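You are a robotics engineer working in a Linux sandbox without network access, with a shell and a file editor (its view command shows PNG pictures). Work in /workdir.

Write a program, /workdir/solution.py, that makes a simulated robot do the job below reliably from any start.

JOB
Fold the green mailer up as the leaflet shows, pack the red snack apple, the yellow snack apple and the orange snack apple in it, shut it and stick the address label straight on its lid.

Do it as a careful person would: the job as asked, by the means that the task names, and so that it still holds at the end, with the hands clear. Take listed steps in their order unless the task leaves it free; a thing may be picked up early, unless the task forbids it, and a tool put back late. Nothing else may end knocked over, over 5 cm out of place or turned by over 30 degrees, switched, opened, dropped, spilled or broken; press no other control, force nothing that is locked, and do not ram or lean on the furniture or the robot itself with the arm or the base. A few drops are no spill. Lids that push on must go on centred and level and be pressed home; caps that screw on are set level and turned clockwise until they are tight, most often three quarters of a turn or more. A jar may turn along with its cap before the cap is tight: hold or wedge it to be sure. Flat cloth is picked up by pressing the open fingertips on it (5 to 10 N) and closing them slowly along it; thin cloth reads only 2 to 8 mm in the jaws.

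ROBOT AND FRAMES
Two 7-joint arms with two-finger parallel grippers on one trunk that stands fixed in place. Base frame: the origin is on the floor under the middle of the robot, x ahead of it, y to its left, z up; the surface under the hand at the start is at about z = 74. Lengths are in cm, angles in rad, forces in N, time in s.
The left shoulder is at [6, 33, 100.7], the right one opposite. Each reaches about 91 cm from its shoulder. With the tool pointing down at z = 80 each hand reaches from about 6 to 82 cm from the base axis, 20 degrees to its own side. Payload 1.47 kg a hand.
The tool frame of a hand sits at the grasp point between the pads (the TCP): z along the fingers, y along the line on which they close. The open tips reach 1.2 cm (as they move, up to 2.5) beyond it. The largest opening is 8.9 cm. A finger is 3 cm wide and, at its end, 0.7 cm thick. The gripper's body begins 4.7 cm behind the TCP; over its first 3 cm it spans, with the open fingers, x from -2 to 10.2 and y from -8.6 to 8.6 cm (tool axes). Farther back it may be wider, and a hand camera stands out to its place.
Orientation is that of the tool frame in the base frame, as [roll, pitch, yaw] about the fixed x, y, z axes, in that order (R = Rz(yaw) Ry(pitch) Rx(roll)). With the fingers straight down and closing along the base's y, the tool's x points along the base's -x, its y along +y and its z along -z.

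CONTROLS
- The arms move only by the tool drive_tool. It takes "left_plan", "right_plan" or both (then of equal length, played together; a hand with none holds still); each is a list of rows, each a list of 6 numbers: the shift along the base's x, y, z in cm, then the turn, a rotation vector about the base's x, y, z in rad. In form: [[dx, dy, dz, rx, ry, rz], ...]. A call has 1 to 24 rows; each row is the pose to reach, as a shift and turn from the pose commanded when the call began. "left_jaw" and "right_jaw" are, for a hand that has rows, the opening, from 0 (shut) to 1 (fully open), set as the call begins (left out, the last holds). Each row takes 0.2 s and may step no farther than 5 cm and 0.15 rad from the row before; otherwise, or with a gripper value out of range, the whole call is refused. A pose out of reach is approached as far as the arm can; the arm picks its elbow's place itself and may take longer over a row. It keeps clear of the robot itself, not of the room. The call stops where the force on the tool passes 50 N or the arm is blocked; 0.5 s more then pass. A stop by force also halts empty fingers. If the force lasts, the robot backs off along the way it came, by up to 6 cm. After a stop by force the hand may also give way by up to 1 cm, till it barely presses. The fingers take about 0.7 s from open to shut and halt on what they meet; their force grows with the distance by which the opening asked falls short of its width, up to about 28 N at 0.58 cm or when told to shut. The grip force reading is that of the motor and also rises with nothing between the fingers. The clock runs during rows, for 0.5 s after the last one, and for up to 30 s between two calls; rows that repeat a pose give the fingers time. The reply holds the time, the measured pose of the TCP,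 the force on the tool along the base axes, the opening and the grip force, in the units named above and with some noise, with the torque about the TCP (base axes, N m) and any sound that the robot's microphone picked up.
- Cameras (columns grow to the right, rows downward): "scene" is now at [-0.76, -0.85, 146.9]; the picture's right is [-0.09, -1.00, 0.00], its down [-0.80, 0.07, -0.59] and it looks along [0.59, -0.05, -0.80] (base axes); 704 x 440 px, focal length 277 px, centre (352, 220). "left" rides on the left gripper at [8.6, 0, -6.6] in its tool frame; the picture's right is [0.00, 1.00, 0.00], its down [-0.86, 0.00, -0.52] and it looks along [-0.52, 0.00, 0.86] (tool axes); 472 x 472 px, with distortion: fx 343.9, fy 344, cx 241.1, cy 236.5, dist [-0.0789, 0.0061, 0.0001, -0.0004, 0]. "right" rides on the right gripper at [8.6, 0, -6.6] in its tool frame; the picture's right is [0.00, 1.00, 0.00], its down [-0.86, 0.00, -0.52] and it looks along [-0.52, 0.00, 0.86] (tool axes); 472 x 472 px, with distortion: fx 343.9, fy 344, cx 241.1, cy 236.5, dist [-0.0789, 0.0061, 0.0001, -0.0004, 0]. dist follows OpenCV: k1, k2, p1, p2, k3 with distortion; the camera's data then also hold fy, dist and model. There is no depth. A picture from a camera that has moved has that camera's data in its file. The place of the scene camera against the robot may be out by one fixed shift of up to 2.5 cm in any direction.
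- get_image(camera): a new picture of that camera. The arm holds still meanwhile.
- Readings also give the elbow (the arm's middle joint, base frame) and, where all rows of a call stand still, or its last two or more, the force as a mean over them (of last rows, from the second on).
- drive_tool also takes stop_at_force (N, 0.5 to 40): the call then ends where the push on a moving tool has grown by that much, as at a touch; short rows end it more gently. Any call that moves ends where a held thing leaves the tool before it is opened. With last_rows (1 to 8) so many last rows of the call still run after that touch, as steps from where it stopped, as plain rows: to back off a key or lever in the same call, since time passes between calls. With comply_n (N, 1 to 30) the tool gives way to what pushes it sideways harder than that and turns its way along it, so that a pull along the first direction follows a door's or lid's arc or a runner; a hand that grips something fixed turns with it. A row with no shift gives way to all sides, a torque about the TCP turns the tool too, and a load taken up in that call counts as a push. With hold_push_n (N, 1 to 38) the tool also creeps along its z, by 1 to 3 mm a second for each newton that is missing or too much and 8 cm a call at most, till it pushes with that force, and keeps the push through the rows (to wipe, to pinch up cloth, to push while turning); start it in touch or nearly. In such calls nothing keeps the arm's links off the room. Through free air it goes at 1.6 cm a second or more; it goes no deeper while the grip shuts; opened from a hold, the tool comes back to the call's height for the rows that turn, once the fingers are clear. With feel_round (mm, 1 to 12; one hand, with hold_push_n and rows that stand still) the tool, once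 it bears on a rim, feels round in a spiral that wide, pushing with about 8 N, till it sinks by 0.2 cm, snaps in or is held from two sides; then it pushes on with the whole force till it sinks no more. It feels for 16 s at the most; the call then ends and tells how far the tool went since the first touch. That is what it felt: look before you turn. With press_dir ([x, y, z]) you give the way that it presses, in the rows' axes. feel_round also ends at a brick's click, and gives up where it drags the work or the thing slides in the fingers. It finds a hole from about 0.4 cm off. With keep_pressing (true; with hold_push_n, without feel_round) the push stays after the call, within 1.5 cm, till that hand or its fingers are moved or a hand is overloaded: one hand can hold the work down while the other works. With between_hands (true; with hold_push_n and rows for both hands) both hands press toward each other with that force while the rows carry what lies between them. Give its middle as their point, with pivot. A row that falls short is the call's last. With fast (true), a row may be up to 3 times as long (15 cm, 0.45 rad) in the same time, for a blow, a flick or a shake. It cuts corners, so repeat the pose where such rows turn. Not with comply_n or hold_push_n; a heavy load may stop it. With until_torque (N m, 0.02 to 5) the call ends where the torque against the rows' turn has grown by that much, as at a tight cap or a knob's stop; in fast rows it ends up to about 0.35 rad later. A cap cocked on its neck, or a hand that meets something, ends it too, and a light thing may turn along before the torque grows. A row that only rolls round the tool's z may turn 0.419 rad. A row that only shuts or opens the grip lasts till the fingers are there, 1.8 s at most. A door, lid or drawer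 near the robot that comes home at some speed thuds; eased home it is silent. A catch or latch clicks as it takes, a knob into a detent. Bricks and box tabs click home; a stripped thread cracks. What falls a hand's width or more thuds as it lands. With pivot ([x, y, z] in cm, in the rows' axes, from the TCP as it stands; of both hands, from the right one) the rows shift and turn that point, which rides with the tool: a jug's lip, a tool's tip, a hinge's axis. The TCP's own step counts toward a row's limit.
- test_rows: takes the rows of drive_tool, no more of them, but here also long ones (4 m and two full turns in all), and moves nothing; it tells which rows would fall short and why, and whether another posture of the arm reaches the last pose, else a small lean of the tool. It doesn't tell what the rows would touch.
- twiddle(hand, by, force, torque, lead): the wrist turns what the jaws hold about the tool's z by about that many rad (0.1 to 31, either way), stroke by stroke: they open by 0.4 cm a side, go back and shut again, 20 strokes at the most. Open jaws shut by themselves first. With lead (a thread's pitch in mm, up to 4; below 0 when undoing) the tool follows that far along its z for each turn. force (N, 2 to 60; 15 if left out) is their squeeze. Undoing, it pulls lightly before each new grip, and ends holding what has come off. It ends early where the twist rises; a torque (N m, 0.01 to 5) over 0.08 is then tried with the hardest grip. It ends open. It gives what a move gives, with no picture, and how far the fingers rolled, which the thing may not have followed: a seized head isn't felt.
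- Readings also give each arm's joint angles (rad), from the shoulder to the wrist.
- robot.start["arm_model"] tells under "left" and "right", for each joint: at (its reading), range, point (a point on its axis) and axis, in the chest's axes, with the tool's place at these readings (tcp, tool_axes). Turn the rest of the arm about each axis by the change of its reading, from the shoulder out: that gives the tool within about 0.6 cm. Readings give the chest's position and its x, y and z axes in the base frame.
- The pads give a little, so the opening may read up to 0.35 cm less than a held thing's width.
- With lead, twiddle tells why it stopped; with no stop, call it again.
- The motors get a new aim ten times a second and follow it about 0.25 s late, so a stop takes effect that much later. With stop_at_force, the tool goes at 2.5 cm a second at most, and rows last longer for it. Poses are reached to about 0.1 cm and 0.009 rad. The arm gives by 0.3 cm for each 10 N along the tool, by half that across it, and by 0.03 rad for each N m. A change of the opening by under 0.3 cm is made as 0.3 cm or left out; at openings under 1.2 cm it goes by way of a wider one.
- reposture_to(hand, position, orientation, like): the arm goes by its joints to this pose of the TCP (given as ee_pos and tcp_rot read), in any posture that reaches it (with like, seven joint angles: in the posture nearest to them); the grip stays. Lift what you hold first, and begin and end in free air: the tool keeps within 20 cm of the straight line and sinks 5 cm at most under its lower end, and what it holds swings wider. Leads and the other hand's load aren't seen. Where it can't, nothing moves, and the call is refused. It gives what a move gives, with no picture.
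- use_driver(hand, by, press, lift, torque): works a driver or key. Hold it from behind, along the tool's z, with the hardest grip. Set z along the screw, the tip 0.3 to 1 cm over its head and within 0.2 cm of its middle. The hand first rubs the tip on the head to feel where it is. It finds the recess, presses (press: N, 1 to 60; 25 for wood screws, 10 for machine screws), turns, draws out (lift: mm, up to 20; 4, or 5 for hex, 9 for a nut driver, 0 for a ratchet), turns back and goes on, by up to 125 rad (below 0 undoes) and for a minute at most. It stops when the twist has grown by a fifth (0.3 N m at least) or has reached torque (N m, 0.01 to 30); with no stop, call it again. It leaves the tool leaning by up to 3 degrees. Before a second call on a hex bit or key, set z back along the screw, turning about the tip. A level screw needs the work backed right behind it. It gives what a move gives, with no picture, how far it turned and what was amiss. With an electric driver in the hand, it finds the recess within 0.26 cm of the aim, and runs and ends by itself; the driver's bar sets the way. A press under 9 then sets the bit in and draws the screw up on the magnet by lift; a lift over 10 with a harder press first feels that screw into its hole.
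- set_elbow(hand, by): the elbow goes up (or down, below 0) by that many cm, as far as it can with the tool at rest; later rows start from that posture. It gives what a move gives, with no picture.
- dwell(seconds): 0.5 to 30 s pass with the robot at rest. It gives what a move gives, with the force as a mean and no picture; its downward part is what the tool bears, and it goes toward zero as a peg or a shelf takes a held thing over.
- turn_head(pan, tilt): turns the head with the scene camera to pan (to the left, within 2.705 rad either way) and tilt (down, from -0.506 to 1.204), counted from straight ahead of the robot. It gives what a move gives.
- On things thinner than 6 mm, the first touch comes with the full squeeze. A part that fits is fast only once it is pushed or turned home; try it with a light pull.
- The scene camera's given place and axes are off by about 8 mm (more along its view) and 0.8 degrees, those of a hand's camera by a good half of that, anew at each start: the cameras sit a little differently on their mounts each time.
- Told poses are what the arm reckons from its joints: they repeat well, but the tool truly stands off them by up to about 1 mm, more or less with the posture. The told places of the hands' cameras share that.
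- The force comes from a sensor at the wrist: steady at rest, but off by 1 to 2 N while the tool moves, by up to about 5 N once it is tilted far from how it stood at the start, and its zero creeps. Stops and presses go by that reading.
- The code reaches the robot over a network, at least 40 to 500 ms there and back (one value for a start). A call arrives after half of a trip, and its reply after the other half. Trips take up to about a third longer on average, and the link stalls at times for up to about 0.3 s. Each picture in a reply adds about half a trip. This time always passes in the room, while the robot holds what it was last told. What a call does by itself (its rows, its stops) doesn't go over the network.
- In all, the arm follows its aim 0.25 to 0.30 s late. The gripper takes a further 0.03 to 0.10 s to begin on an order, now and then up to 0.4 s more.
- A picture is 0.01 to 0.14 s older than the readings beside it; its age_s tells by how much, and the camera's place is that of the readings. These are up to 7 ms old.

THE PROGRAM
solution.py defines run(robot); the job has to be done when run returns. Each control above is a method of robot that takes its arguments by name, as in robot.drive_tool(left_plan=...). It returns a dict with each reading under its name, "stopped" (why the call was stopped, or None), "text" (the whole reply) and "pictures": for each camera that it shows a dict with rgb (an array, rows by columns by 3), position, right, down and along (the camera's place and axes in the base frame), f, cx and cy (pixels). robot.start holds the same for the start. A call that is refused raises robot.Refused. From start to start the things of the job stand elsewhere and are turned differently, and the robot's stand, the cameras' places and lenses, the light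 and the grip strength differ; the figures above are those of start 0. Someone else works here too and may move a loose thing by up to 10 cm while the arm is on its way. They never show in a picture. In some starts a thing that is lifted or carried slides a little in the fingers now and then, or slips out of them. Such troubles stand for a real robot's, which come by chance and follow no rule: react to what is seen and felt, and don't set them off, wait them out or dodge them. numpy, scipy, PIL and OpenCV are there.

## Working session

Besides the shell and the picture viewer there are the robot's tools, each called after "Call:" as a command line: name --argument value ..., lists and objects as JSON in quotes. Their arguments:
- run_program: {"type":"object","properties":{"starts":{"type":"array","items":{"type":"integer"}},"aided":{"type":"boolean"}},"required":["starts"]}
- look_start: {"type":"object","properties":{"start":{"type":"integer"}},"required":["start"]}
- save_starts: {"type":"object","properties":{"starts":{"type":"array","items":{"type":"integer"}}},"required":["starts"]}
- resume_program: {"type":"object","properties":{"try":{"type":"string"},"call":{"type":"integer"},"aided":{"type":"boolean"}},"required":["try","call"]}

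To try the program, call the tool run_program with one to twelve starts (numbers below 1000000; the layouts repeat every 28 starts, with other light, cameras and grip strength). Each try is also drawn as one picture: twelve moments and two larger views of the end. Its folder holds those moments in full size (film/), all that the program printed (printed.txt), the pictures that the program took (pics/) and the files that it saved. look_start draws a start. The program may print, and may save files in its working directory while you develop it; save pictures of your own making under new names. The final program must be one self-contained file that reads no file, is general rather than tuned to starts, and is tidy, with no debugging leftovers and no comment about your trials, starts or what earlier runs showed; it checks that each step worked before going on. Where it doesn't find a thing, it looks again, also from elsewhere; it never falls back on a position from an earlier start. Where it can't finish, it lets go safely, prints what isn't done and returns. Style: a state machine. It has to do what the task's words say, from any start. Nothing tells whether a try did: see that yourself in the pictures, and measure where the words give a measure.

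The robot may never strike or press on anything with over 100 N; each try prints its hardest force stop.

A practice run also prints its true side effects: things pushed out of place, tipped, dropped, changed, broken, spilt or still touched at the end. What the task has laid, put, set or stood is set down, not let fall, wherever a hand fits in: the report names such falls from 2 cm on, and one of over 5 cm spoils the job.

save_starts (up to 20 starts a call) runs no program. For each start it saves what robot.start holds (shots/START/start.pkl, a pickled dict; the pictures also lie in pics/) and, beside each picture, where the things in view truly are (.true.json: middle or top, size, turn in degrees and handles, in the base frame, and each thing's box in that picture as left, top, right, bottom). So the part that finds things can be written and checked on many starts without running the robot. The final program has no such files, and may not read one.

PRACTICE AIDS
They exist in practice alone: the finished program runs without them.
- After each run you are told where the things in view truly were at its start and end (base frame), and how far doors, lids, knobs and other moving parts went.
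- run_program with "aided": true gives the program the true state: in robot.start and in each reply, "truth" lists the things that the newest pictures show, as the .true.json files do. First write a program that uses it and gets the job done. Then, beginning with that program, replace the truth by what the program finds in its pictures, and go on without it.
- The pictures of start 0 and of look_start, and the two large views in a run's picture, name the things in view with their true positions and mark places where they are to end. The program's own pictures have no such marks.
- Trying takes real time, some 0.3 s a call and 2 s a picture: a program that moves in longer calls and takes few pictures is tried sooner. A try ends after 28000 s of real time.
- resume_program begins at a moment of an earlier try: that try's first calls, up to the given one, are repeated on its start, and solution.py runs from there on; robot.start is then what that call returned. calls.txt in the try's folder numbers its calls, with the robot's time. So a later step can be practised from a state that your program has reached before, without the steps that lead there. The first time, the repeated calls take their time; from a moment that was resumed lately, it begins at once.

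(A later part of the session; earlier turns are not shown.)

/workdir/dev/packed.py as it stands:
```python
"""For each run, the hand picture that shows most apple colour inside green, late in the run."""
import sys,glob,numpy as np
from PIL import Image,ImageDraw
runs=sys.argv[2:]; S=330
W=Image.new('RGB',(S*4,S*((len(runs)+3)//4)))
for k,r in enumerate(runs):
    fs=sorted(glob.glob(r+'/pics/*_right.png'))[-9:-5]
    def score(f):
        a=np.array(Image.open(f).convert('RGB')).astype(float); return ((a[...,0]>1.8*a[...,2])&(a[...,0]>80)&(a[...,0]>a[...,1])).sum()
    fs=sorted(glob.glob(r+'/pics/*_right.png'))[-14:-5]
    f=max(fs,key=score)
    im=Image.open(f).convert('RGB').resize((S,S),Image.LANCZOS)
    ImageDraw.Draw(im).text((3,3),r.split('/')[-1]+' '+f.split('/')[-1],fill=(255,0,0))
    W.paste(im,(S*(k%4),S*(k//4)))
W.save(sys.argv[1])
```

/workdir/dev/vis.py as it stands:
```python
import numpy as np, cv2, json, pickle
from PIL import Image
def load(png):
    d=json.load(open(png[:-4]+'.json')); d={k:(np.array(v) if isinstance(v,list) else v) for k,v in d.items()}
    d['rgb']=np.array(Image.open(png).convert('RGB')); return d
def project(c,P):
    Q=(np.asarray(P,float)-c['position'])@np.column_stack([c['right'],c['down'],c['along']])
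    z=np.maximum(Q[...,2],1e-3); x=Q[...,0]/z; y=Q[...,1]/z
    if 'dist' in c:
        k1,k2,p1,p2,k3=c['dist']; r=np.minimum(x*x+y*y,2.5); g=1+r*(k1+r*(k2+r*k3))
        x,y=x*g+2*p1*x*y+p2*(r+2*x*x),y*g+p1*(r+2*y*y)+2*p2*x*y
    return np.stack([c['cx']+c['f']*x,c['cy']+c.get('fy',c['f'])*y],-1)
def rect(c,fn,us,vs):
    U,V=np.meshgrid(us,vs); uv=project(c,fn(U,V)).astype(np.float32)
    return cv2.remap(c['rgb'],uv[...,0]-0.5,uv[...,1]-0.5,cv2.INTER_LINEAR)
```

```bash
cd /workdir; cat dev/skew.py | head -50; python3 dev/skew.py dev/m.png runs/068_start*; python3 dev/packed.py dev/m2.png runs/068_start*
```

```text
"""Independent measure of the label on the lid in the last right-hand picture: rectify on z=81, fit lines."""
import sys,glob; sys.path.insert(0,'dev')
from vis import *
from PIL import ImageDraw
tiles=[]
for r in sys.argv[2:]:
    c=load(sorted(glob.glob(r+'/pics/*_right.png'))[-1])
    t=(81-c['position'][2])/c['along'][2]; mid=c['position']+t*c['along']
    a=np.radians(-100); Xa=np.array([np.cos(a),np.sin(a),0]); Ya=np.array([-np.sin(a),np.cos(a),0])
    S=20
    us=np.arange(-16,14,1/S); vs=np.arange(13,-7,-1/S)
    im=rect(c,lambda U,V: mid+U[...,None]*Xa+V[...,None]*Ya,us,vs)
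    red=cv2.GaussianBlur(im[...,0].astype(np.float32),(0,0),1.0)
    n,lab,st,ce=cv2.connectedComponentsWithStats((red>0.62*np.percentile(red,80)).astype(np.uint8))
    k=min((j for j in range(1,n)),key=lambda j:abs(st[j,2]-204)+abs(st[j,3]-204))
    x0,y0,w,h=st[k,:4]
    gy=np.gradient(red,axis=0)
    def line(xs,lo,hi,sign):
        ys=np.array([lo+np.argmax(sign*gy[lo:hi,x]) for x in xs]); p=np.array([0,np.median(ys)])
        for tol in (8,4,2,1.5):
            ok=np.abs(np.polyval(p,xs)-ys)<tol; p=np.polyfit(xs[ok],ys[ok],1)
        return p
    pl=line(np.arange(x0+12,x0+w-12),y0-6,y0+12,1)
    pb=line(np.arange(x0-80,x0+w+35),max(y0-45,0),y0+6,-1)
    xm=x0+w/2; row=red[y0+40]; dark=np.flatnonzero(row<0.5*np.percentile(red,80))
    right=dark[(dark>x0+w)&(dark<x0+w+100)].max()
    print(r[5:],'skew %.1f deg'%np.degrees(np.arctan(pl[0])-np.arctan(pb[0])),'size %.1fx%.1f'%(w/S,h/S),
          'back margin %.2f'%((np.polyval(pl,xm)-np.polyval(pb,xm))/S),'to right end %.1f'%((right-x0-w)/S))
    T=Image.fromarray(im); d=ImageDraw.Draw(T)
    for p,col in ((pl,'red'),(pb,'blue')): d.line([(0,np.polyval(p,0)),(600,np.polyval(p,600))],fill=col)
    T=T.resize((330,220),Image.LANCZOS); ImageDraw.Draw(T).text((3,3),r[5:],fill=(255,0,0)); tiles.append(T)
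W=Image.new('RGB',(330*4,220*((len(tiles)+3)//4)))
for k,T in enumerate(tiles): W.paste(T,(330*(k%4),220*(k//4)))
W.save(sys.argv[1])
068_start197 skew -0.4 deg size 10.2x10.3 back margin 0.61 to right end 3.8
068_start200 skew -0.4 deg size 10.2x10.3 back margin 0.79 to right end 3.8
068_start202 skew -0.0 deg size 10.3x10.7 back margin 0.76 to right end 4.0
068_start203 skew -0.0 deg size 10.4x10.8 back margin 0.80 to right end 4.0
068_start207 skew 0.2 deg size 9.8x10.0 back margin 0.72 to right end 3.8
068_start211 skew -0.3 deg size 10.1x9.9 back margin 0.67 to right end 3.6
068_start212 skew -4.7 deg size 11.1x11.1 back margin 1.29 to right end 3.9
068_start213 skew -0.4 deg size 10.5x10.4 back margin 0.59 to right end 3.8
068_start214 skew 0.0 deg size 10.3x10.6 back margin 0.81 to right end 4.0
068_start215 skew -0.2 deg size 10.4x10.8 back margin 0.75 to right end 3.8
068_start221 skew -0.5 deg size 10.2x10.3 back margin 0.89 to right end 3.9
068_start223 skew 0.7 deg size 10.6x10.9 back margin 0.85 to right end 3.7
```

View /workdir/dev/m.png

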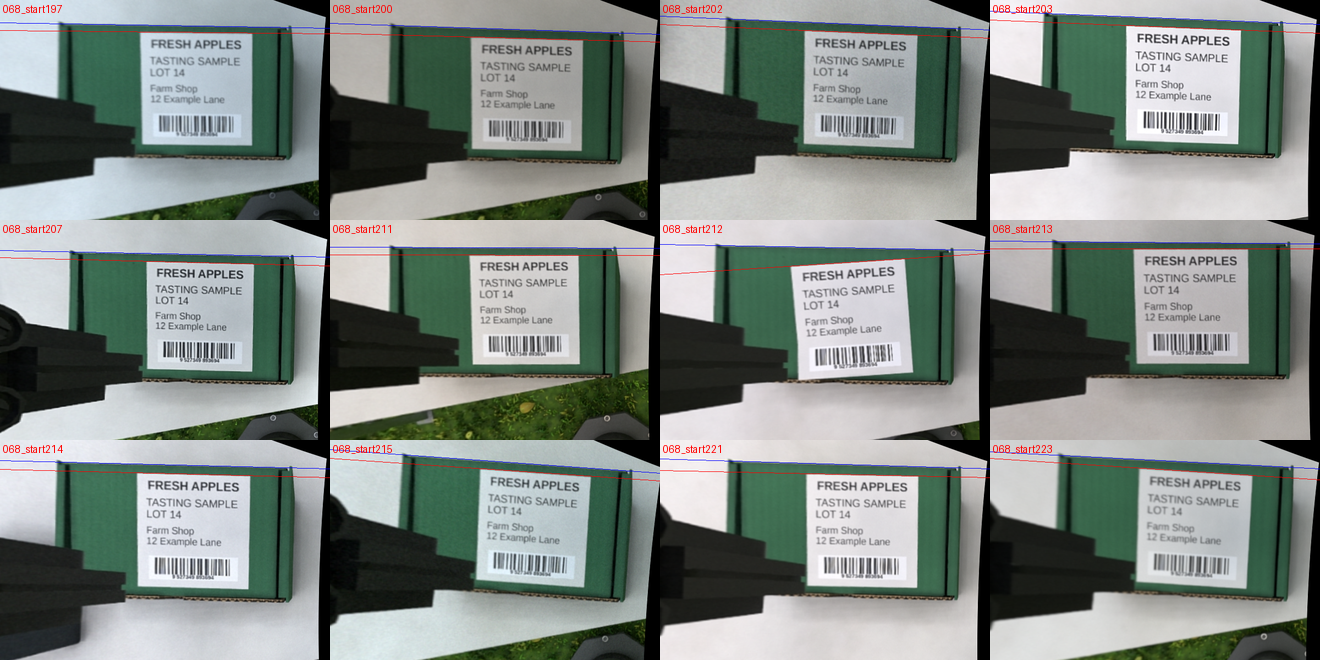

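View /workdir/dev/m2.png

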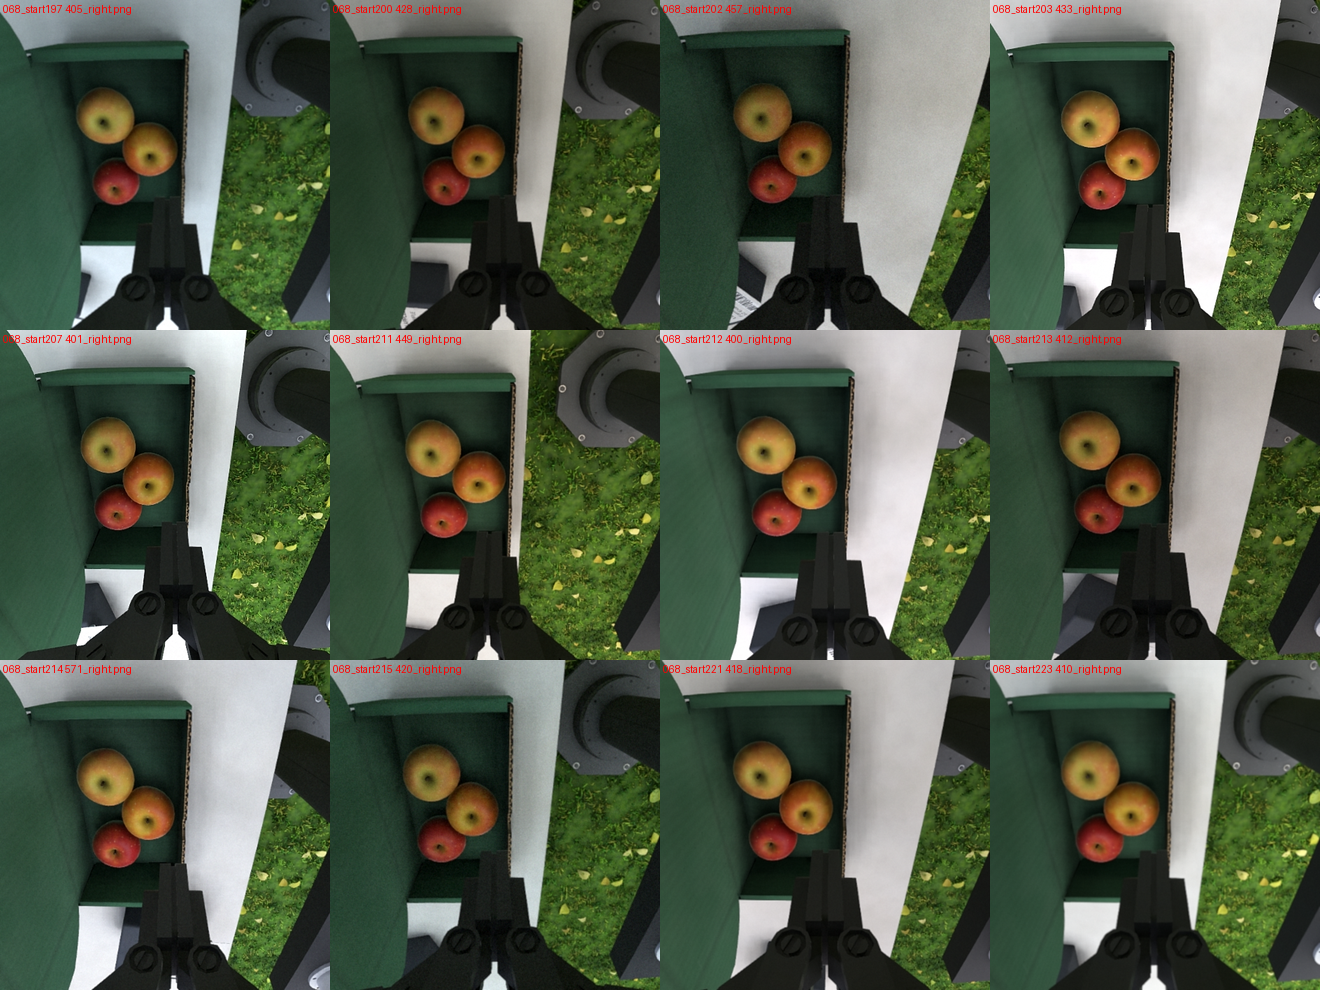

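```bash
cd /workdir && ls runs | tail -20 && wc -l src/* solution.py && cat runs/068_start212/printed.txt | tail -40
```

```text
067_start177
067_start180
067_start181
067_start183
067_start186
067_start188
067_start190
067_start191
068_start197
068_start200
068_start202
068_start203
068_start207
068_start211
068_start212
068_start213
068_start214
068_start215
068_start221
068_start223
   433 src/a_core.py
   452 src/b_sight.py
   541 src/c_moves.py
   382 src/d_plan.py
   613 src/e_job.py
  2421 solution.py
  4842 total
The label is not quite straight or not quite in its place.
The mailer is folded, packed, shut and labelled.
```

```bash
cd /workdir && cat src/e_job.py
```

```text
# ---------------------------------------------------------------- the job

class Job:
    """The state machine. Each state does one step and checks it; the next one follows unless it names another."""

    TRIES = 8

    def __init__(self, robot):
        self.robot, self.bot = robot, Bot(robot, self.clearance)
        self.eyes, (self.left, self.right) = Eyes(self.bot), self.bot.arms
        self.mishaps = Trouble, robot.Refused, ValueError, IndexError, cv2.error
        self.room = self.plan = None
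        self.worker, self.holder, self.hold_at = self.right, None, None
        self.apples, self.packed, self.load = [], 0, None
        self.pinch, self.labelled, self.failures = None, False, collections.Counter()
        left, right = (lambda step, arm=arm: functools.partial(step, arm) for arm in self.bot.arms)
        self.states = {
            'survey': self.survey, 'slide': self.slide, 'back wall': self.back_wall, 'front wall': self.front_wall,
            'right ears': right(self.ears), 'left ears': left(self.ears),
            'left flap': left(self.flap), 'left latch': left(self.latch),
            'right flap': right(self.flap), 'right latch': right(self.latch),
            'place': self.place, 'pack': self.pack, 'right wing': self.right_wing, 'left wing': self.left_wing,
            'tuck': self.tuck, 'crease': self.crease, 'shut': self.shut,
            'peel': self.peel, 'stick': self.stick, 'smooth': self.smooth}

    def run(self, state='survey'):
        names = [*self.states, 'done']
        while state != 'done':
            try:
                for arm in self.bot.arms:
                    if arm.twisted and arm is not self.holder:
                        self.stand_aside(arm)
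                state = self.states[state]() or names[names.index(state) + 1]
            except self.mishaps as trouble:
                print(f'{state}: {trouble}')
                self.failures[state] += 1
                self.back_off()
                if self.failures[state] == self.TRIES:
                    self.put_label_back()
                    print('Not done:', ', '.join(names[names.index(state):-1]))
                    return
                state = getattr(trouble, 'back_to', None) or state
        print('The mailer is folded, packed, shut and labelled.')

    # Moving about and looking.

    def clearance(self, arm, points):
        """How near points of this arm's hand come to anything that is known."""
        other = self.bot.other(arm)
        gaps = [apart(points, hand_points(other.pose, other.gap)) - 5]
        gaps += [apart(points, [(*apple, TABLE + APPLE)]) - APPLE for apple in self.apples]
        if self.room:
            gaps += [self.room.clearance(points), apart(points, MAILER.surface(self.eyes.state))]
        return min(gaps)

    def stand_aside(self, *arms):
        for arm in arms or self.bot.arms:
            if arm is self.holder:
                self.let_go()
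            twisted = arm.twisted
            goal = turning_place(arm) if twisted else aside(arm)
            try:
                if norm(arm.aim.p - goal.p) > 2:
                    arm.travel(goal)
            except Trouble:
                if not arm.twisted or arm.pose.p[2] < TABLE + 30:
                    raise
            if twisted or arm.twisted:
                self.untwist(arm)

    def untwist(self, arm):
        """Turns shoulder and wrist back."""
        with self.careful():
            arm.move(turning_place(arm))
            arm.raise_elbow(20)
        with self.careful():
            arm.swing_to(turning_place(arm))
        arm.move(aside(arm))

    def look(self, hand, *loose):
        self.worker = hand
        lookout(hand, self.eyes.box)
        return self.eyes.track([hand], loose)

    def approach(self, poise, arms, *loose):
        """Goes to poses near the mailer and looks, till the mailer lies where it was expected."""
        for _ in range(3):
            expected = self.eyes.box
            poise(expected)
            if self.eyes.track(arms, loose).near(expected, 1.5, 5):
                return self.eyes.box
        raise Trouble('the mailer does not stay in its place')

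    def angle(self, hinge):
        return self.eyes.state[hinge]

    def expect(self, hinge, low, high, back_to=None):
        if not low <= self.angle(hinge) <= high:
            name = hinge if isinstance(hinge, str) else f'{"right" if hinge[1] > 0 else "left"} {hinge[0]}'
            raise Trouble(f'the {name} panel stands at {self.angle(hinge):.0f} degrees', back_to)

    def careful(self):
        return contextlib.suppress(*self.mishaps)

    def back_off(self):
        """Takes the hands away, sets a carried apple down and looks at what has become of the mailer."""
        for arm in self.bot.arms:
            if arm is not self.holder and arm.pose.p[2] < TABLE + 26:
                with self.careful():
                    if arm.gap < 2 and not (self.pinch and arm is self.left):
                        arm.grip(3)
                    arm.move(arm.aim.back(8), arm.aim.back(10) + 4 * UP)
        with self.careful():
            if self.holder:
                self.let_go()
        with self.careful():
            if self.load:
                self.park('pack' if self.angle(('outer', 1)) > 80 else 'slide')
        with self.careful():
            self.stand_aside()
            if self.plan:
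                self.eyes.track([])
        with self.careful():
            if self.plan:
                self.look(self.worker)
                self.stand_aside()

    def put_label_back(self):
        if self.pinch:
            with self.careful():
                grip = label_grip(self.room.feeder, self.pinch) + UP
                self.left.travel(grip + 10 * UP)
                self.left.move(grip, step=1)
                self.left.grip(4)
                self.left.move(grip.back(8))
                self.stand_aside()

    # Holding the mailer by its lid.

    def hold(self, arm, station):
        if self.holder is not arm:
            if self.holder:
                self.stand_aside(self.holder)
            self.bring_in_reach(arm, station)
            box = self.approach(lambda box: poise_at_lid(arm, box, self.angle('back'), self.angle('lid')),
                                [arm], 'back')
            self.holder, self.hold_at = arm, (box, self.angle('back'), self.angle('lid'))
            grip_lid(arm, *self.hold_at)
        if not 0.12 < arm.gap < 0.6:
            raise Trouble('the lid is not between the fingers')
        if not station.near(self.hold_at[0], 3, 8):
            self.stand_aside(self.bot.other(arm))
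        arm.move(lid_grip(arm, station, *self.hold_at[1:]), step=1.5)
        self.hold_at = (station, *self.hold_at[1:])
        self.eyes.state = placed(self.eyes.state, station)

    def bring_in_reach(self, arm, station):
        """Tows the empty mailer nearer if its lid is too far away."""
        for _ in range(3):
            box = self.eyes.box
            if self.packed or box.x < station.x or arm.kinematics.follows(
                    way_to_lid(arm, box, self.angle('back'), self.angle('lid')), 0):
                return
            self.stand_aside(self.bot.other(arm))
            tow(arm, self.look(arm), min(box.x - station.x + 1.5, 6))
            self.look(arm)

    def let_go(self):
        """Eases the back wall to where it will stay by itself, and leaves the lid."""
        arm, self.holder = self.holder, None
        for shape in (self.eyes.state, *self.eyes.shapes):
            shape['wing', 1] = min(shape['wing', 1], LID_CREASED['wing', 1])
            if shape['back'] > 80 > max(shape['outer', 1], shape['outer', -1]):
                shape.update(BACK_UP)
        if self.hold_at and 0.12 < arm.gap < 0.6:
            box, back, lid = self.hold_at
            angles = np.linspace(back, self.angle('back'), 5)
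            with self.careful():
                arm.move(*[lid_grip(arm, box, angle, lid) for angle in angles], step=1.5)
        leave_lid(arm)

    def ready(self, stage, *loose):
        """Makes room for a stage, brings the mailer there by its lid and looks at it.
        If it is not where the hand has put it, the lid has slid in the fingers and is gripped anew."""
        self.clear_way(stage)
        hand, station = self.plan.hands[stage], self.plan.stations[stage]
        self.hold(self.bot.other(hand), station)
        if not self.look(hand, *loose).near(station, 0.8, 2.2):
            self.let_go()
            self.hold(self.bot.other(hand), station)
            self.look(hand, *loose)
        return self.eyes.box

    # The other things on the table.

    def inside(self, apple):
        return self.angle(('outer', 1)) > 80 and (np.abs(self.eyes.box.local((*apple, 0))[:2]) < (10, 6.5)).all()

    def loose_apples(self, view):
        return [apple for apple in spot_apples(view, self.eyes.state)
                if self.room.on_table(apple) and not self.inside(apple)]

    def find_apples(self):
        """Looks for the apples that are not packed: with the head, and then with the hands."""
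        self.stand_aside(self.right)
        self.apples = self.loose_apples(self.eyes.view('scene'))
        for arm, (x, y) in itertools.product((self.right, self.left), ((12, -45), (32, -40), (32, -12), (8, -15))):
            if len(self.apples) + self.packed >= 3:
                return
            pose = viewpoint(arm, self.room, vec(self.room.edge(0) + x, y * arm.side, TABLE), 130, 30)
            if pose:
                self.stand_aside()
                arm.travel(pose, gap=OPEN)
                self.apples += [apple for apple in self.loose_apples(self.eyes.view(arm.name))
                                if all(norm(apple - known) > 4 for known in self.apples)]
        if len(self.apples) + self.packed < 3:
            raise Trouble('an apple is missing')

    def check_table(self, stage):
        """Looks whether an apple or the feeder has been moved. If so, finds it and plans anew. Gives the picture."""
        view = self.eyes.view('scene')
        feeder_moved = feeder_has_left(view, placed(self.eyes.state, self.room.feeder), self.bot.arms)
        if len(self.apples) + self.packed < 3 or self.apples and any(
                all(norm(apple - known) > 4 for known in self.apples) for apple in self.loose_apples(view)):
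            self.find_apples()
        if feeder_moved:
            self.stand_aside()
            if label := spot_label(self.eyes.view('scene'), self.eyes.state):
                self.room.feeder = frame_of(label)
                self.plan.lay_out(stage, None if stage == 'slide' else self.eyes.box)
        return view

    def reachable(self, arm, poses):
        """The first of these poses at an apple that the arm reaches from above without touching anything."""
        return next((pose for pose in poses if self.clearance(arm, np.concatenate(
            [hand_points(pose.back(distance), OPEN) for distance in (0, 2, 5)])) > 0.8
            and arm.kinematics.follows([pose + 11 * UP, pose.back(6), pose])), None)

    def grip_for(self, apple, tool, off):
        """An arm that can take this apple and its pose there, or None."""
        return next(((arm, grip) for arm in (self.right, self.left)
                     if (grip := self.reachable(arm, apple_grips(arm, apple, tool, off)))), None)

    def pick(self, choice, tool, off=0.0):
        """Takes the first of these apples that a hand can get at, after a close look at it."""
        known = self.apples
        for apple in choice:
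            self.apples = [other for other in known if other is not apple]
            if way := self.grip_for(apple, tool, off):
                break
        for _ in range(3):
            if not way:
                raise Trouble('an apple is out of reach')
            arm, grip = way
            if arm is self.left:
                self.stand_aside()
            elif arm is self.holder:
                self.let_go()
            arm.travel(grip + 11 * UP, gap=OPEN)
            seen = [place for place in self.loose_apples(self.eyes.view(arm.name))
                    if all(norm(place - other) > 3 for other in self.apples)]
            if not seen:
                raise Trouble('an apple is not where it was')
            place = min(seen, key=lambda place: norm(place - apple))
            shift, apple = vec(*(place - apple), 0), place
            if norm(shift) < 2:
                self.load = arm, grip.R
                take_apple(arm, grip + shift)
                return self.check_load()
            way = self.grip_for(apple, tool, off)
        raise Trouble('an apple does not stay in its place')

    def check_load(self):
        arm = self.load[0]
        if not 4.3 < arm.gap < 6.3:
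            self.load = None
            raise Trouble('there is no apple in the hand')
        return arm

    def park(self, stage):
        arm, tool = self.check_load(), self.load[1]
        for place in self.plan.parking_places(arm.pose.p[:2], self.apples, stage)[:60]:
            put = self.reachable(arm, apple_grips(arm, place, tool, leans=[0]))
            if put:
                arm.travel(put + 9 * UP)
                set_apple_down(self.check_load(), put, 2.5, 2.5)
                self.load, self.apples = None, self.apples + [place]
                arm.move(put + 11 * UP)
                return
        raise Trouble('there is no place to park an apple')

    def clear_way(self, stage):
        """Parks the apples that stand where a stage needs room."""
        self.check_table(stage)
        while blocking := [apple for apple in self.apples if not self.plan.free_stages(apple, stage)]:
            self.pick(sorted(blocking, key=lambda apple: apple[1]), axes(-UP, X))
            self.park(stage)

    # The states that fold the box.

    def survey(self):
        """Finds everything, and the errors of the cameras, and plans the work."""
        for arm in self.bot.arms:
            with self.careful():
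                arm.swing_to(aside(arm))
        self.stand_aside()
        for pan, tilt in ((None, None), (-0.1, 0.9), (0.3, 0.8), (-0.4, 0.8)):
            if tilt:
                self.robot.turn_head(pan=pan, tilt=tilt)
            views = [self.eyes.view('scene')]
            blank, label = spot_blank(views[0], self.eyes.state), spot_label(views[0], self.eyes.state)
            if blank and label:
                break
        else:
            raise Trouble('the blank or the label is not in sight')
        self.eyes.state.update(blank)
        self.room = Room(views[0], self.eyes.state, label, spot_apples(views[0], self.eyes.state))
        for arm in self.bot.arms:
            for heading, height in ((205, 27), (320, 20), (80, 27)):
                if pose := viewpoint(arm, self.room, self.eyes.box.point(*PIVOT), heading, height):
                    arm.travel(pose, gap=OPEN)
                    views.append(self.eyes.view(arm.name))
            self.stand_aside(arm)
        self.eyes.calibrate(views)
        label = spot_label(views[0], self.eyes.state) or label
        self.room = Room(views[0], self.eyes.state, label, spot_apples(views[0], self.eyes.state))
        self.find_apples()
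        self.plan = Plan(self.bot, self.room)

    def slide(self):
        """Brings the flat blank to the table's edge, with its lid away from the robot."""
        self.check_table('slide')
        strokes = self.plan.slide(self.eyes.box)
        self.clear_way('slide')
        for fingers, way in strokes:
            self.stand_aside()
            blank = self.approach(functools.partial(poise_at_notches, self.bot, fingers), self.bot.arms)
            if not blank.near(way[0], 3, 8):
                raise Trouble('the blank is not where it should be')
            steer_blank(self.bot, fingers, blend(blank, way[1]) + way[2:])
            self.eyes.state = placed(self.eyes.state, way[-1])
            self.eyes.track(self.bot.arms)
        if not self.eyes.box.near(self.plan.stations['back wall'], 1.5, 4):
            raise Trouble('the blank did not follow the fingers')

    def back_wall(self):
        if self.angle('back') < 40:
            self.clear_way('back wall')
            hand = self.plan.hands['back wall']
            helper = self.bot.other(hand)
            blank = self.approach(functools.partial(poise_at_tuck, hand, helper), [helper])
            if not blank.near(self.plan.stations['back wall'], 2, 6) and self.angle('back') < 10:
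                raise Trouble('the blank has been moved', 'slide')
            self.eyes.foresee(BACK_UP, {'back': 25}, loose=['back'])
            get_under_tuck(hand, helper, blank, 12.8 + self.room.edge(blank.y) - blank.x)
            sweep_back_wall(hand, helper, blank)
            self.eyes.track([helper])
        self.expect('back', 40, 75)

    def front_wall(self):
        self.clear_way('front wall')
        hand, station = self.plan.hands['front wall'], self.plan.stations['front wall']
        helper = self.bot.other(hand)
        if not self.look(hand, 'front').near(station, 2.5, 6):
            self.hold(hand, station)
            self.let_go()
            self.look(hand, 'front')
        if self.angle('front') < 40:
            pin_base(helper, self.eyes.box, 2.5)
            blank = self.eyes.track([hand])
            self.eyes.foresee({'front': 52}, {'front': 20}, loose=['front'])
            raise_front_wall(hand, blank)
            poise_at_front_wall(hand, blank)
            self.eyes.track([hand])
            self.expect('front', 40, 110)
        for force in (27, 31, 35):
            if self.angle('front') < 88.5:
                blank = self.eyes.box
                self.eyes.foresee(FRONT_UP, {'front': 70}, loose=['front', 'back'])
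                pin_base(helper, blank, 4.3, max(17 - 2 * self.failures['front wall'], 13))
                poise_at_front_wall(hand, blank)
                fold_front_wall(hand, helper, blank, force)
                self.look(hand)
        self.expect('front', 84, 110)

    def ears(self, hand):
        box = self.ready(f'{hand.name} ears')
        done, ears = ears_in(hand.side), [('front ear', hand.side), ('back ear', hand.side)]
        self.eyes.foresee(done, {**done, ears[0]: -41}, {**done, ears[1]: 0}, loose=['front'])
        fold_ears(hand, box, self.hold_at[1])
        self.look(hand)
        for ear in ears:
            self.expect(ear, 80, 105)

    def curl(self, hand):
        return self.angle(('top', hand.side)) + self.angle(('inner', hand.side))

    def stand_front_wall(self, hand):
        """A front wall that leans out lifts its ears into the side flap's way."""
        for angle in (86, 88):
            if self.angle('front') < 84.5:
                self.eyes.foresee({'front': angle}, loose=['front'])
                nudge_front_wall(hand, self.eyes.box, angle)
                self.look(hand)

    def flap(self, hand):
        """Raises a side flap and curls it over the ears."""
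        side = hand.side
        if self.curl(hand) < 35:
            self.ready(f'{hand.name} flap', 'front')
            self.stand_front_wall(hand)
            box, hold_at = self.eyes.box, self.hold_at
            self.eyes.foresee({**raised(side), 'back': 88, 'lid': 3}, {**flap(side, 30, 0, 0), 'back': 88, 'lid': 3},
                              loose=[('outer', side), ('inner', side)])
            self.hold_at = (hold_at[0], 89, 2)
            raise_side(hand, self.holder, box, *hold_at)
            self.look(hand)
        if self.curl(hand) < 35:
            raise Trouble('the side flap is not curled')

    def latch(self, hand):
        """Latches the side flap inside the box, where its tabs click into the floor."""
        side, clicks = hand.side, self.bot.clicks
        if self.angle(('outer', side)) < 80:
            self.ready(f'{hand.name} latch', 'front', ('outer', side), ('inner', side))
            self.stand_front_wall(hand)
            hold_at, self.hold_at = self.hold_at, (self.hold_at[0], 89, 2)
            stand_back_wall(self.holder, *hold_at)
            self.eyes.state.update(back=88, lid=3)
            box = self.eyes.track([hand])
            self.eyes.foresee(latched(side), sprung(side), loose=['front'])
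            latch_side(hand, box, self.curl(hand) > 78)
            box = self.look(hand)
            for _ in range(2):
                if self.angle(('outer', side)) > 80:
                    self.eyes.foresee({}, sprung(side))
                    seat_side(hand, box)
                    box = self.look(hand)
                if self.bot.clicks > clicks:
                    break
        self.expect(('outer', side), 85, 95)

    # The states that pack the box and shut it.

    def place(self):
        """Sets the box where it is to be packed, and sees that both sides hold by themselves."""
        self.ready('pack')
        self.stand_aside(self.left)
        self.eyes.foresee({}, sprung(1), sprung(-1), loose=['back'])
        self.look(self.right)
        for arm in self.bot.arms:
            self.expect(('outer', arm.side), 85, 95, f'{arm.name} latch')

    def pack(self):
        """Counts the apples in the box, and puts the next one, red before yellow before orange, where there is room."""
        self.stand_aside(self.left)
        box = self.approach(functools.partial(look_inside, self.right), [self.right])
        packed = [box.local((*apple, 0))[:2] for apple in spot_apples(self.eyes.views[1], self.eyes.state)
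                  if self.inside(apple)]
        self.packed = len(packed)
        if self.packed >= 3:
            self.apples = []
            return None
        self.stand_aside()
        view = self.check_table('pack')
        apples = sorted(self.apples, key=functools.partial(yellowness, view, self.eyes.state), reverse=self.packed > 0)
        slot = max(SLOTS, key=lambda slot: min([4.5] + [norm(apple - slot[:2]) for apple in packed]))
        arm = self.pick(apples, slot_pose(box, slot).R, slot[2])
        box = self.approach(lambda box: arm.travel(over_slot(box, slot)), [])
        set_apple_down(self.check_load(), slot_pose(box, slot), 7.5, 0.7)
        self.load = None
        arm.move(over_slot(box, slot))
        return 'pack'

    def wing(self, hand, box):
        hinge = 'wing', hand.side
        self.eyes.foresee({hinge: 95}, {hinge: 45})
        fold_wing(hand, box)
        self.look(hand)
        self.expect(hinge, 80, 110)

    def right_wing(self):
        self.wing(self.right, self.ready('close'))

    def hold_wing(self):
        """Hands the mailer over to the right hand, which holds the lid together with its wing."""
        if self.holder is not self.right:
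            grip_wing(self.right, self.look(self.right))
            if self.holder:
                self.let_go()
            self.holder, self.hold_at = self.right, None
            self.eyes.state.update({'back': 90, 'lid': 0, ('wing', 1): 172})
        if not 0.4 < self.right.gap < 1.2:
            self.let_go()
            raise Trouble('the wing is not between the fingers')
        return self.look(self.left)

    def left_wing(self):
        self.wing(self.left, self.hold_wing())

    def tuck(self):
        box = self.hold_wing()
        self.eyes.foresee(TUCK_CREASED, {'tuck': 30}, loose=['tuck'])
        fold_tuck(self.left, box)
        self.look(self.left)
        self.expect('tuck', 35, 80)

    def crease(self):
        if self.angle('lid') < 15 or self.holder:
            box = self.hold_wing()
            self.eyes.state['wing', 1] = LID_CREASED['wing', 1]
            self.eyes.foresee(LID_CREASED, loose=['lid'])
            self.holder = None
            crease_lid(self.right, box)
            self.look(self.right)
        self.expect('lid', 15, 60)
        if self.angle('lid') < 38 and self.angle(('wing', 1)) > 100:
            self.eyes.state['wing', 1] = 95
            square_wing(self.left, self.eyes.box)

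    def shut(self):
        if self.angle('lid') < 86:
            lookout(self.left, self.eyes.box)
            box = self.look(self.right)
            ways = (backstop(self.left, box, lean) for lean in (0.35, 0.27, 0.2, 0.14))
            backing = next((way for way in ways if self.left.kinematics.follows(way, 0.05)), None)
            if not backing:
                raise Trouble('the back of the box is out of reach')
            self.eyes.foresee(SHUT, AJAR, loose=['lid'])
            shut_lid(self.right, self.left, box, backing)
        self.check_lid()
        return 'smooth' if self.labelled else None

    def check_lid(self):
        """Sees that the lid stays shut. One that stands ajar shows best from right above."""
        self.eyes.state.update(AJAR)
        self.eyes.foresee(SHUT)
        look_inside(self.right, self.eyes.box)
        box = self.eyes.track([self.right])
        self.expect('lid', 86, 105, 'shut')
        return box

    # The states that label it.

    def fit_label(self, label, views):
        state, count = LABEL.fit({**self.eyes.state, **label}, {'x': 1, 'y': 1, 'yaw': 4}, views, 'dark')
        if count < 12:
            raise Trouble('the label does not look as expected')
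        return frame_of(state)

    def peel(self):
        self.stand_aside()
        views = [self.eyes.view('scene')]
        label = spot_label(views[0], self.eyes.state)
        if not label:
            raise Trouble('the label is not on its feeder')
        self.room.feeder = frame_of(label)
        if pose := viewpoint(self.left, self.room, self.room.feeder.point(0, 0, FEEDER_TOP), 230, 17):
            self.left.travel(pose, gap=OPEN)
            views.append(self.eyes.view('left'))
        feeder = self.room.feeder = self.fit_label(label, views)
        pinch = self.plan.pinches(self.eyes.box)[0]
        poise_at_label(self.left, feeder, pinch)
        if not self.fit_label(placed({}, feeder), [self.eyes.view('scene'), self.eyes.view('left')]).near(feeder, 1, 5):
            raise Trouble('the feeder has been moved')
        peel_label(self.left, feeder, pinch)
        self.pinch = pinch

    def hanging_label(self, spot):
        """Looks at the label as it hangs over the lid. Tells how it sits in the fingers and bends, or None."""
        root = ORIGIN.carried(label_grip(Frame(0, 0, 0), self.pinch, 0), self.left.pose)
        views = [self.eyes.view('scene'), self.eyes.view('left')]
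        for heading in (25, 100):
            if pose := viewpoint(self.right, self.room, spot.point(0, 0, LID_TOP + 4), heading, 18):
                self.right.travel(pose, gap=0)
                views.append(self.eyes.view('right'))
        spreads = {'x': 0.5, 'y': 0.5, 'yaw': 6, 'droop': 6, 'sag': 5, 'curl': 2}
        guess = {**self.eyes.state, **HANGING, 'root': root}
        state, count = LABEL.fit(guess, spreads, views, 'card', (24, 14, 8, 4, 3))
        return {key: state[key] for key in HANGING} if count >= 20 else None

    def stick(self):
        if self.labelled:
            return
        spot = label_spot(self.look(self.right))
        hover_label(self.left, spot, self.pinch)
        held = self.hanging_label(spot)
        if not held and self.left.gap < 0.015:
            self.pinch = None
            raise Trouble('the label is not in the fingers', 'peel')
        if not label_spot(self.eyes.track([self.right])).near(spot, 1, 4):
            raise Trouble('the mailer has been moved')
        pinch, self.pinch, self.labelled = self.pinch, None, True
        lay_label(self.left, self.right, spot, pinch, held or HANGING)

    def smooth(self):
        """Presses the label down all over, and looks at the finished mailer."""
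        self.stand_aside(self.left)
        smooth_label(self.right, label_spot(self.check_lid()))
        spot = label_spot(self.check_lid())
        state, count = LABEL.fit(placed({**self.eyes.state, 'root': ORIGIN + (LID_TOP - FEEDER_TOP) * UP}, spot),
                                 {'x': 1, 'y': 1, 'yaw': 5}, self.eyes.views, 'card')
        self.stand_aside()
        if count < 15:
            raise Trouble('the label is not seen on the lid')
        if not frame_of(state).near(spot, 1.5, 4):
            print('The label is not quite straight or not quite in its place.')


def run(robot):
    Job(robot).run()
```

```bash
cd /workdir && grep -n "def label_grip" -A 110 src/c_moves.py; grep -n "LABEL\b\|HANGING\|class Label" src/*.py; ls runs/068_start212; ls runs/068_start212/pics | tail -30; tail -60 runs/068_start212/calls.txt | cut -c1-200
```

```text
459:def label_grip(label, pinch, bend=30):
460-    along = ray(-bend)
461-    point = vec(-2.7, -1.7, FEEDER_TOP) - (1.3 + 1.5 * sin(pinch.heading)) * along
462-    return label.tip(point, X * sin(pinch.heading) + along * cos(pinch.heading),
463-                     pinch.camera * (X * cos(pinch.heading) - along * sin(pinch.heading)))
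464-
465-
466-def eased(hand, pose):
467-    """A pose in free air, shifted a little so that the arm is less stretched or less folded up."""
468-    away = (pose.back(28).p - hand.shoulder) * vec(1, 1, 0)
469-    return pose + unit(away) * np.interp(norm(away), (20, 60), (4, -3))
470-
471-
472-def poise_at_label(hand, label, pinch):
473-    hand.travel(eased(hand, label_grip(label, pinch) + label.along(-2, -6, 8)), gap=4.4)
474-
475-
476-def peel_label(hand, label, pinch):
477-    grip = label_grip(label, pinch)
478-    hand.move(grip + label.along(-1.5, -3.5, 2.5), grip + label.along(0, -3, 1.2))
479-    hand.move(grip, step=1)
480-    hand.grip(0)
481-    if all(hand.move(grip + label.along(1.5, 1, 2.5), step=0.35, stop_at_force=20) for _ in range(3)):
482-        raise Trouble('the label does not come off')
483-    hand.move(grip + label.along(1.5, 0.5, 6), eased(hand, grip + label.along(2, 0, 13)))
484-
485-
486-def label_spot(box):
487-    return Frame(*box.point(1.8, 0.15, 0)[:2], box.yaw)
488-
489-
490-def rolled_out(spot, pinch, held, share):
491-    """The hand's pose with the label's far corner in its place: the label hangs at share 0 and lies at share 1."""
492-    def far_corner(state):
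493-        R, shift = LABEL.frames(state)[-1]
494-        return Pose(R @ vec(5, 5, 0) + shift, R)
495-
496-    up = far_corner(held).R.T @ ray(100)
497-    tilt = rot(np.cross(up, UP), (1 - share) * math.degrees(math.acos(up[2])))
498-    shape = {**held, **{hinge: (1 - share) * held[hinge] for hinge in ('droop', 'sag', 'curl')}}
499-    shape['droop'] += 36 * share
500-    shape['sag'] += 8 * share
501-    return label_grip(Frame(0, 0, 0), pinch, 0).carried(
502-        far_corner(shape), Pose(spot.point(5, 5, LID_TOP - 0.2 + 0.4 * share), spot.R @ tilt))
503-
504-
505-def hover_label(hand, spot, pinch):
506-    hover = rolled_out(spot, pinch, HANGING, 0) + spot.along(-1, -1.5, 3.2)
507-    hand.travel(hover + 6 * UP)
508-    hand.move(hover)
509-
510-
511-def on_label(spot, x, y, height, lean=0):
512-    return spot.tip((x, y, LID_TOP + height), (-sin(lean), 0, -cos(lean)), X)
513-
514-
515-def dab(hand, spot, x, y):
516-    hand.move(on_label(spot, x, y, 0.7), step=2)
517-    hand.move(on_label(spot, x, y, -1), step=0.25, stop_at_force=3)
518-    hand.move(hand.aim + 0.9 * UP)
519-
520-
521-def lay_label(hand, helper, spot, pinch, held):
522-    """Rolls the label on. The helper holds it down while the fingers, which stick to it, draw off."""
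523-    way = [rolled_out(spot, pinch, held, share) for share in np.linspace(0, 1, 9)]
524-    hand.move(way[0] + 2.5 * UP, *3 * [way[0] + 1.2 * UP], step=1)
525-    hand.move(*way, step=0.4, turn=0.04)
526-    helper.travel(on_label(spot, 3.3, 3.3, 5), gap=0)
527-    for x, y in ((3.3, 3.3), (0.3, 3.3), (3.3, 0.3)):
528-        dab(helper, spot, x, y)
529-    helper.move(on_label(spot, 1.9, 1.2, 1.2, 8))
530-    helper.press(on_label(spot, 1.9, 1.2, 0.2, 8), 7)
531-    hand.grip(1.6)
532-    hand.move(hand.aim + spot.along(-2, -2.5, 1.2), step=0.8)
533-    hand.move(hand.aim + spot.along(-10, -3, 12))
534-    helper.move(helper.aim + 3 * UP, helper.aim + spot.along(6, 0, 9))
535-
536-
537-def smooth_label(hand, spot):
538-    hand.travel(on_label(spot, 3.3, 3.3, 2.5), gap=0)
539-    for x, y in ((1, 1), (0, 1), (-1, 1), (-1, 0), (0, 0), (1, 0), (1, -1), (0, -1), (-1, -1)):
540-        dab(hand, spot, 3.3 * x, 3.3 * y)
541-    hand.move(hand.aim + 3 * UP, hand.aim + spot.along(10, 0, 14))
src/b_sight.py:200:LABEL = Sheet({'held': (None, (0, 0), X, rectangle(-5, -1.67, -5, -1.67)),
src/b_sight.py:270:    trials = [LABEL.fit({**mounts, 'x': points[cell][0], 'y': points[cell][1], 'yaw': (yaw + turn) % 360 - 180},
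src/b_sight.py:274:        block = FEEDER.silhouette(state, view) & ~LABEL.silhouette(state, view)
src/b_sight.py:282:    block = np.uint8(~grown(~FEEDER.silhouette(state, view) | LABEL.silhouette(state, view), 1))
src/c_moves.py:454:HANGING = {'x': 0, 'y': 0, 'yaw': 0, 'droop': -19, 'sag': -11, 'curl': -3}
src/c_moves.py:493:        R, shift = LABEL.frames(state)[-1]
src/c_moves.py:506:    hover = rolled_out(spot, pinch, HANGING, 0) + spot.along(-1, -1.5, 3.2)
src/d_plan.py:176:    lay_label(hand, helper, label_spot(box), pinch, HANGING)
src/e_job.py:548:        state, count = LABEL.fit({**self.eyes.state, **label}, {'x': 1, 'y': 1, 'yaw': 4}, views, 'dark')
src/e_job.py:580:        guess = {**self.eyes.state, **HANGING, 'root': root}
src/e_job.py:581:        state, count = LABEL.fit(guess, spreads, views, 'card', (24, 14, 8, 4, 3))
src/e_job.py:582:        return {key: state[key] for key in HANGING} if count >= 20 else None
src/e_job.py:596:        lay_label(self.left, self.right, spot, pinch, held or HANGING)
src/e_job.py:603:        state, count = LABEL.fit(placed({**self.eyes.state, 'root': ORIGIN + (LID_TOP - FEEDER_TOP) * UP}, spot),
calls.txt
film
film.png
pics
printed.txt
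solution.py
495_left.json
495_left.png
498_scene.json
498_scene.png
499_left.json
499_left.png
506_scene.json
506_scene.png
507_right.json
507_right.png
510_scene.json
510_scene.png
511_left.json
511_left.png
513_right.json
513_right.png
515_right.json
515_right.png
516_scene.json
516_scene.png
517_right.json
517_right.png
546_scene.json
546_scene.png
547_right.json
547_right.png
578_scene.json
578_scene.png
579_right.json
579_right.png
489 905.6 s drive_tool
490 906.9 s drive_tool
491 908.7 s drive_tool
492 909.5 s drive_tool
493 910.8 s drive_tool
494 912.5 s drive_tool
495 913.5 s drive_tool
496 914.7 s drive_tool
497 916.5 s drive_tool
498 917.4 s drive_tool
499 919.4 s drive_tool
500 920.3 s drive_tool
501 921.6 s drive_tool
502 922.5 s drive_tool
503 923.5 s drive_tool
504 925.2 s drive_tool
505 927.1 s drive_tool
506 928.8 s drive_tool
507 934.5 s drive_tool
508 936.7 s drive_tool
509 937.6 s drive_tool
510 938.9 s set_elbow
511 941.7 s reposture_to
512 943.6 s drive_tool
513 945.9 s drive_tool
514 946.1 s get_image
515 946.3 s get_image
516 948.0 s drive_tool
517 948.9 s drive_tool
518 950.6 s drive_tool
519 951.5 s drive_tool
520 952.5 s drive_tool
521 954.2 s drive_tool
522 955.1 s drive_tool
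523 956.1 s drive_tool
524 957.9 s drive_tool
525 958.7 s drive_tool
526 959.8 s drive_tool
527 961.6 s drive_tool
528 962.5 s drive_tool
529 963.6 s drive_tool
530 965.4 s drive_tool
531 966.3 s drive_tool
532 967.4 s drive_tool
533 969.2 s drive_tool
534 970.1 s drive_tool
535 971.1 s drive_tool
536 973.0 s drive_tool
537 973.9 s drive_tool
538 975.0 s drive_tool
539 976.9 s drive_tool
540 977.7 s drive_tool
541 978.8 s drive_tool
542 980.7 s drive_tool
543 981.5 s drive_tool
544 983.4 s drive_tool
545 984.5 s drive_tool
546 984.7 s get_image
547 985.0 s get_image
548 988.5 s drive_tool
```

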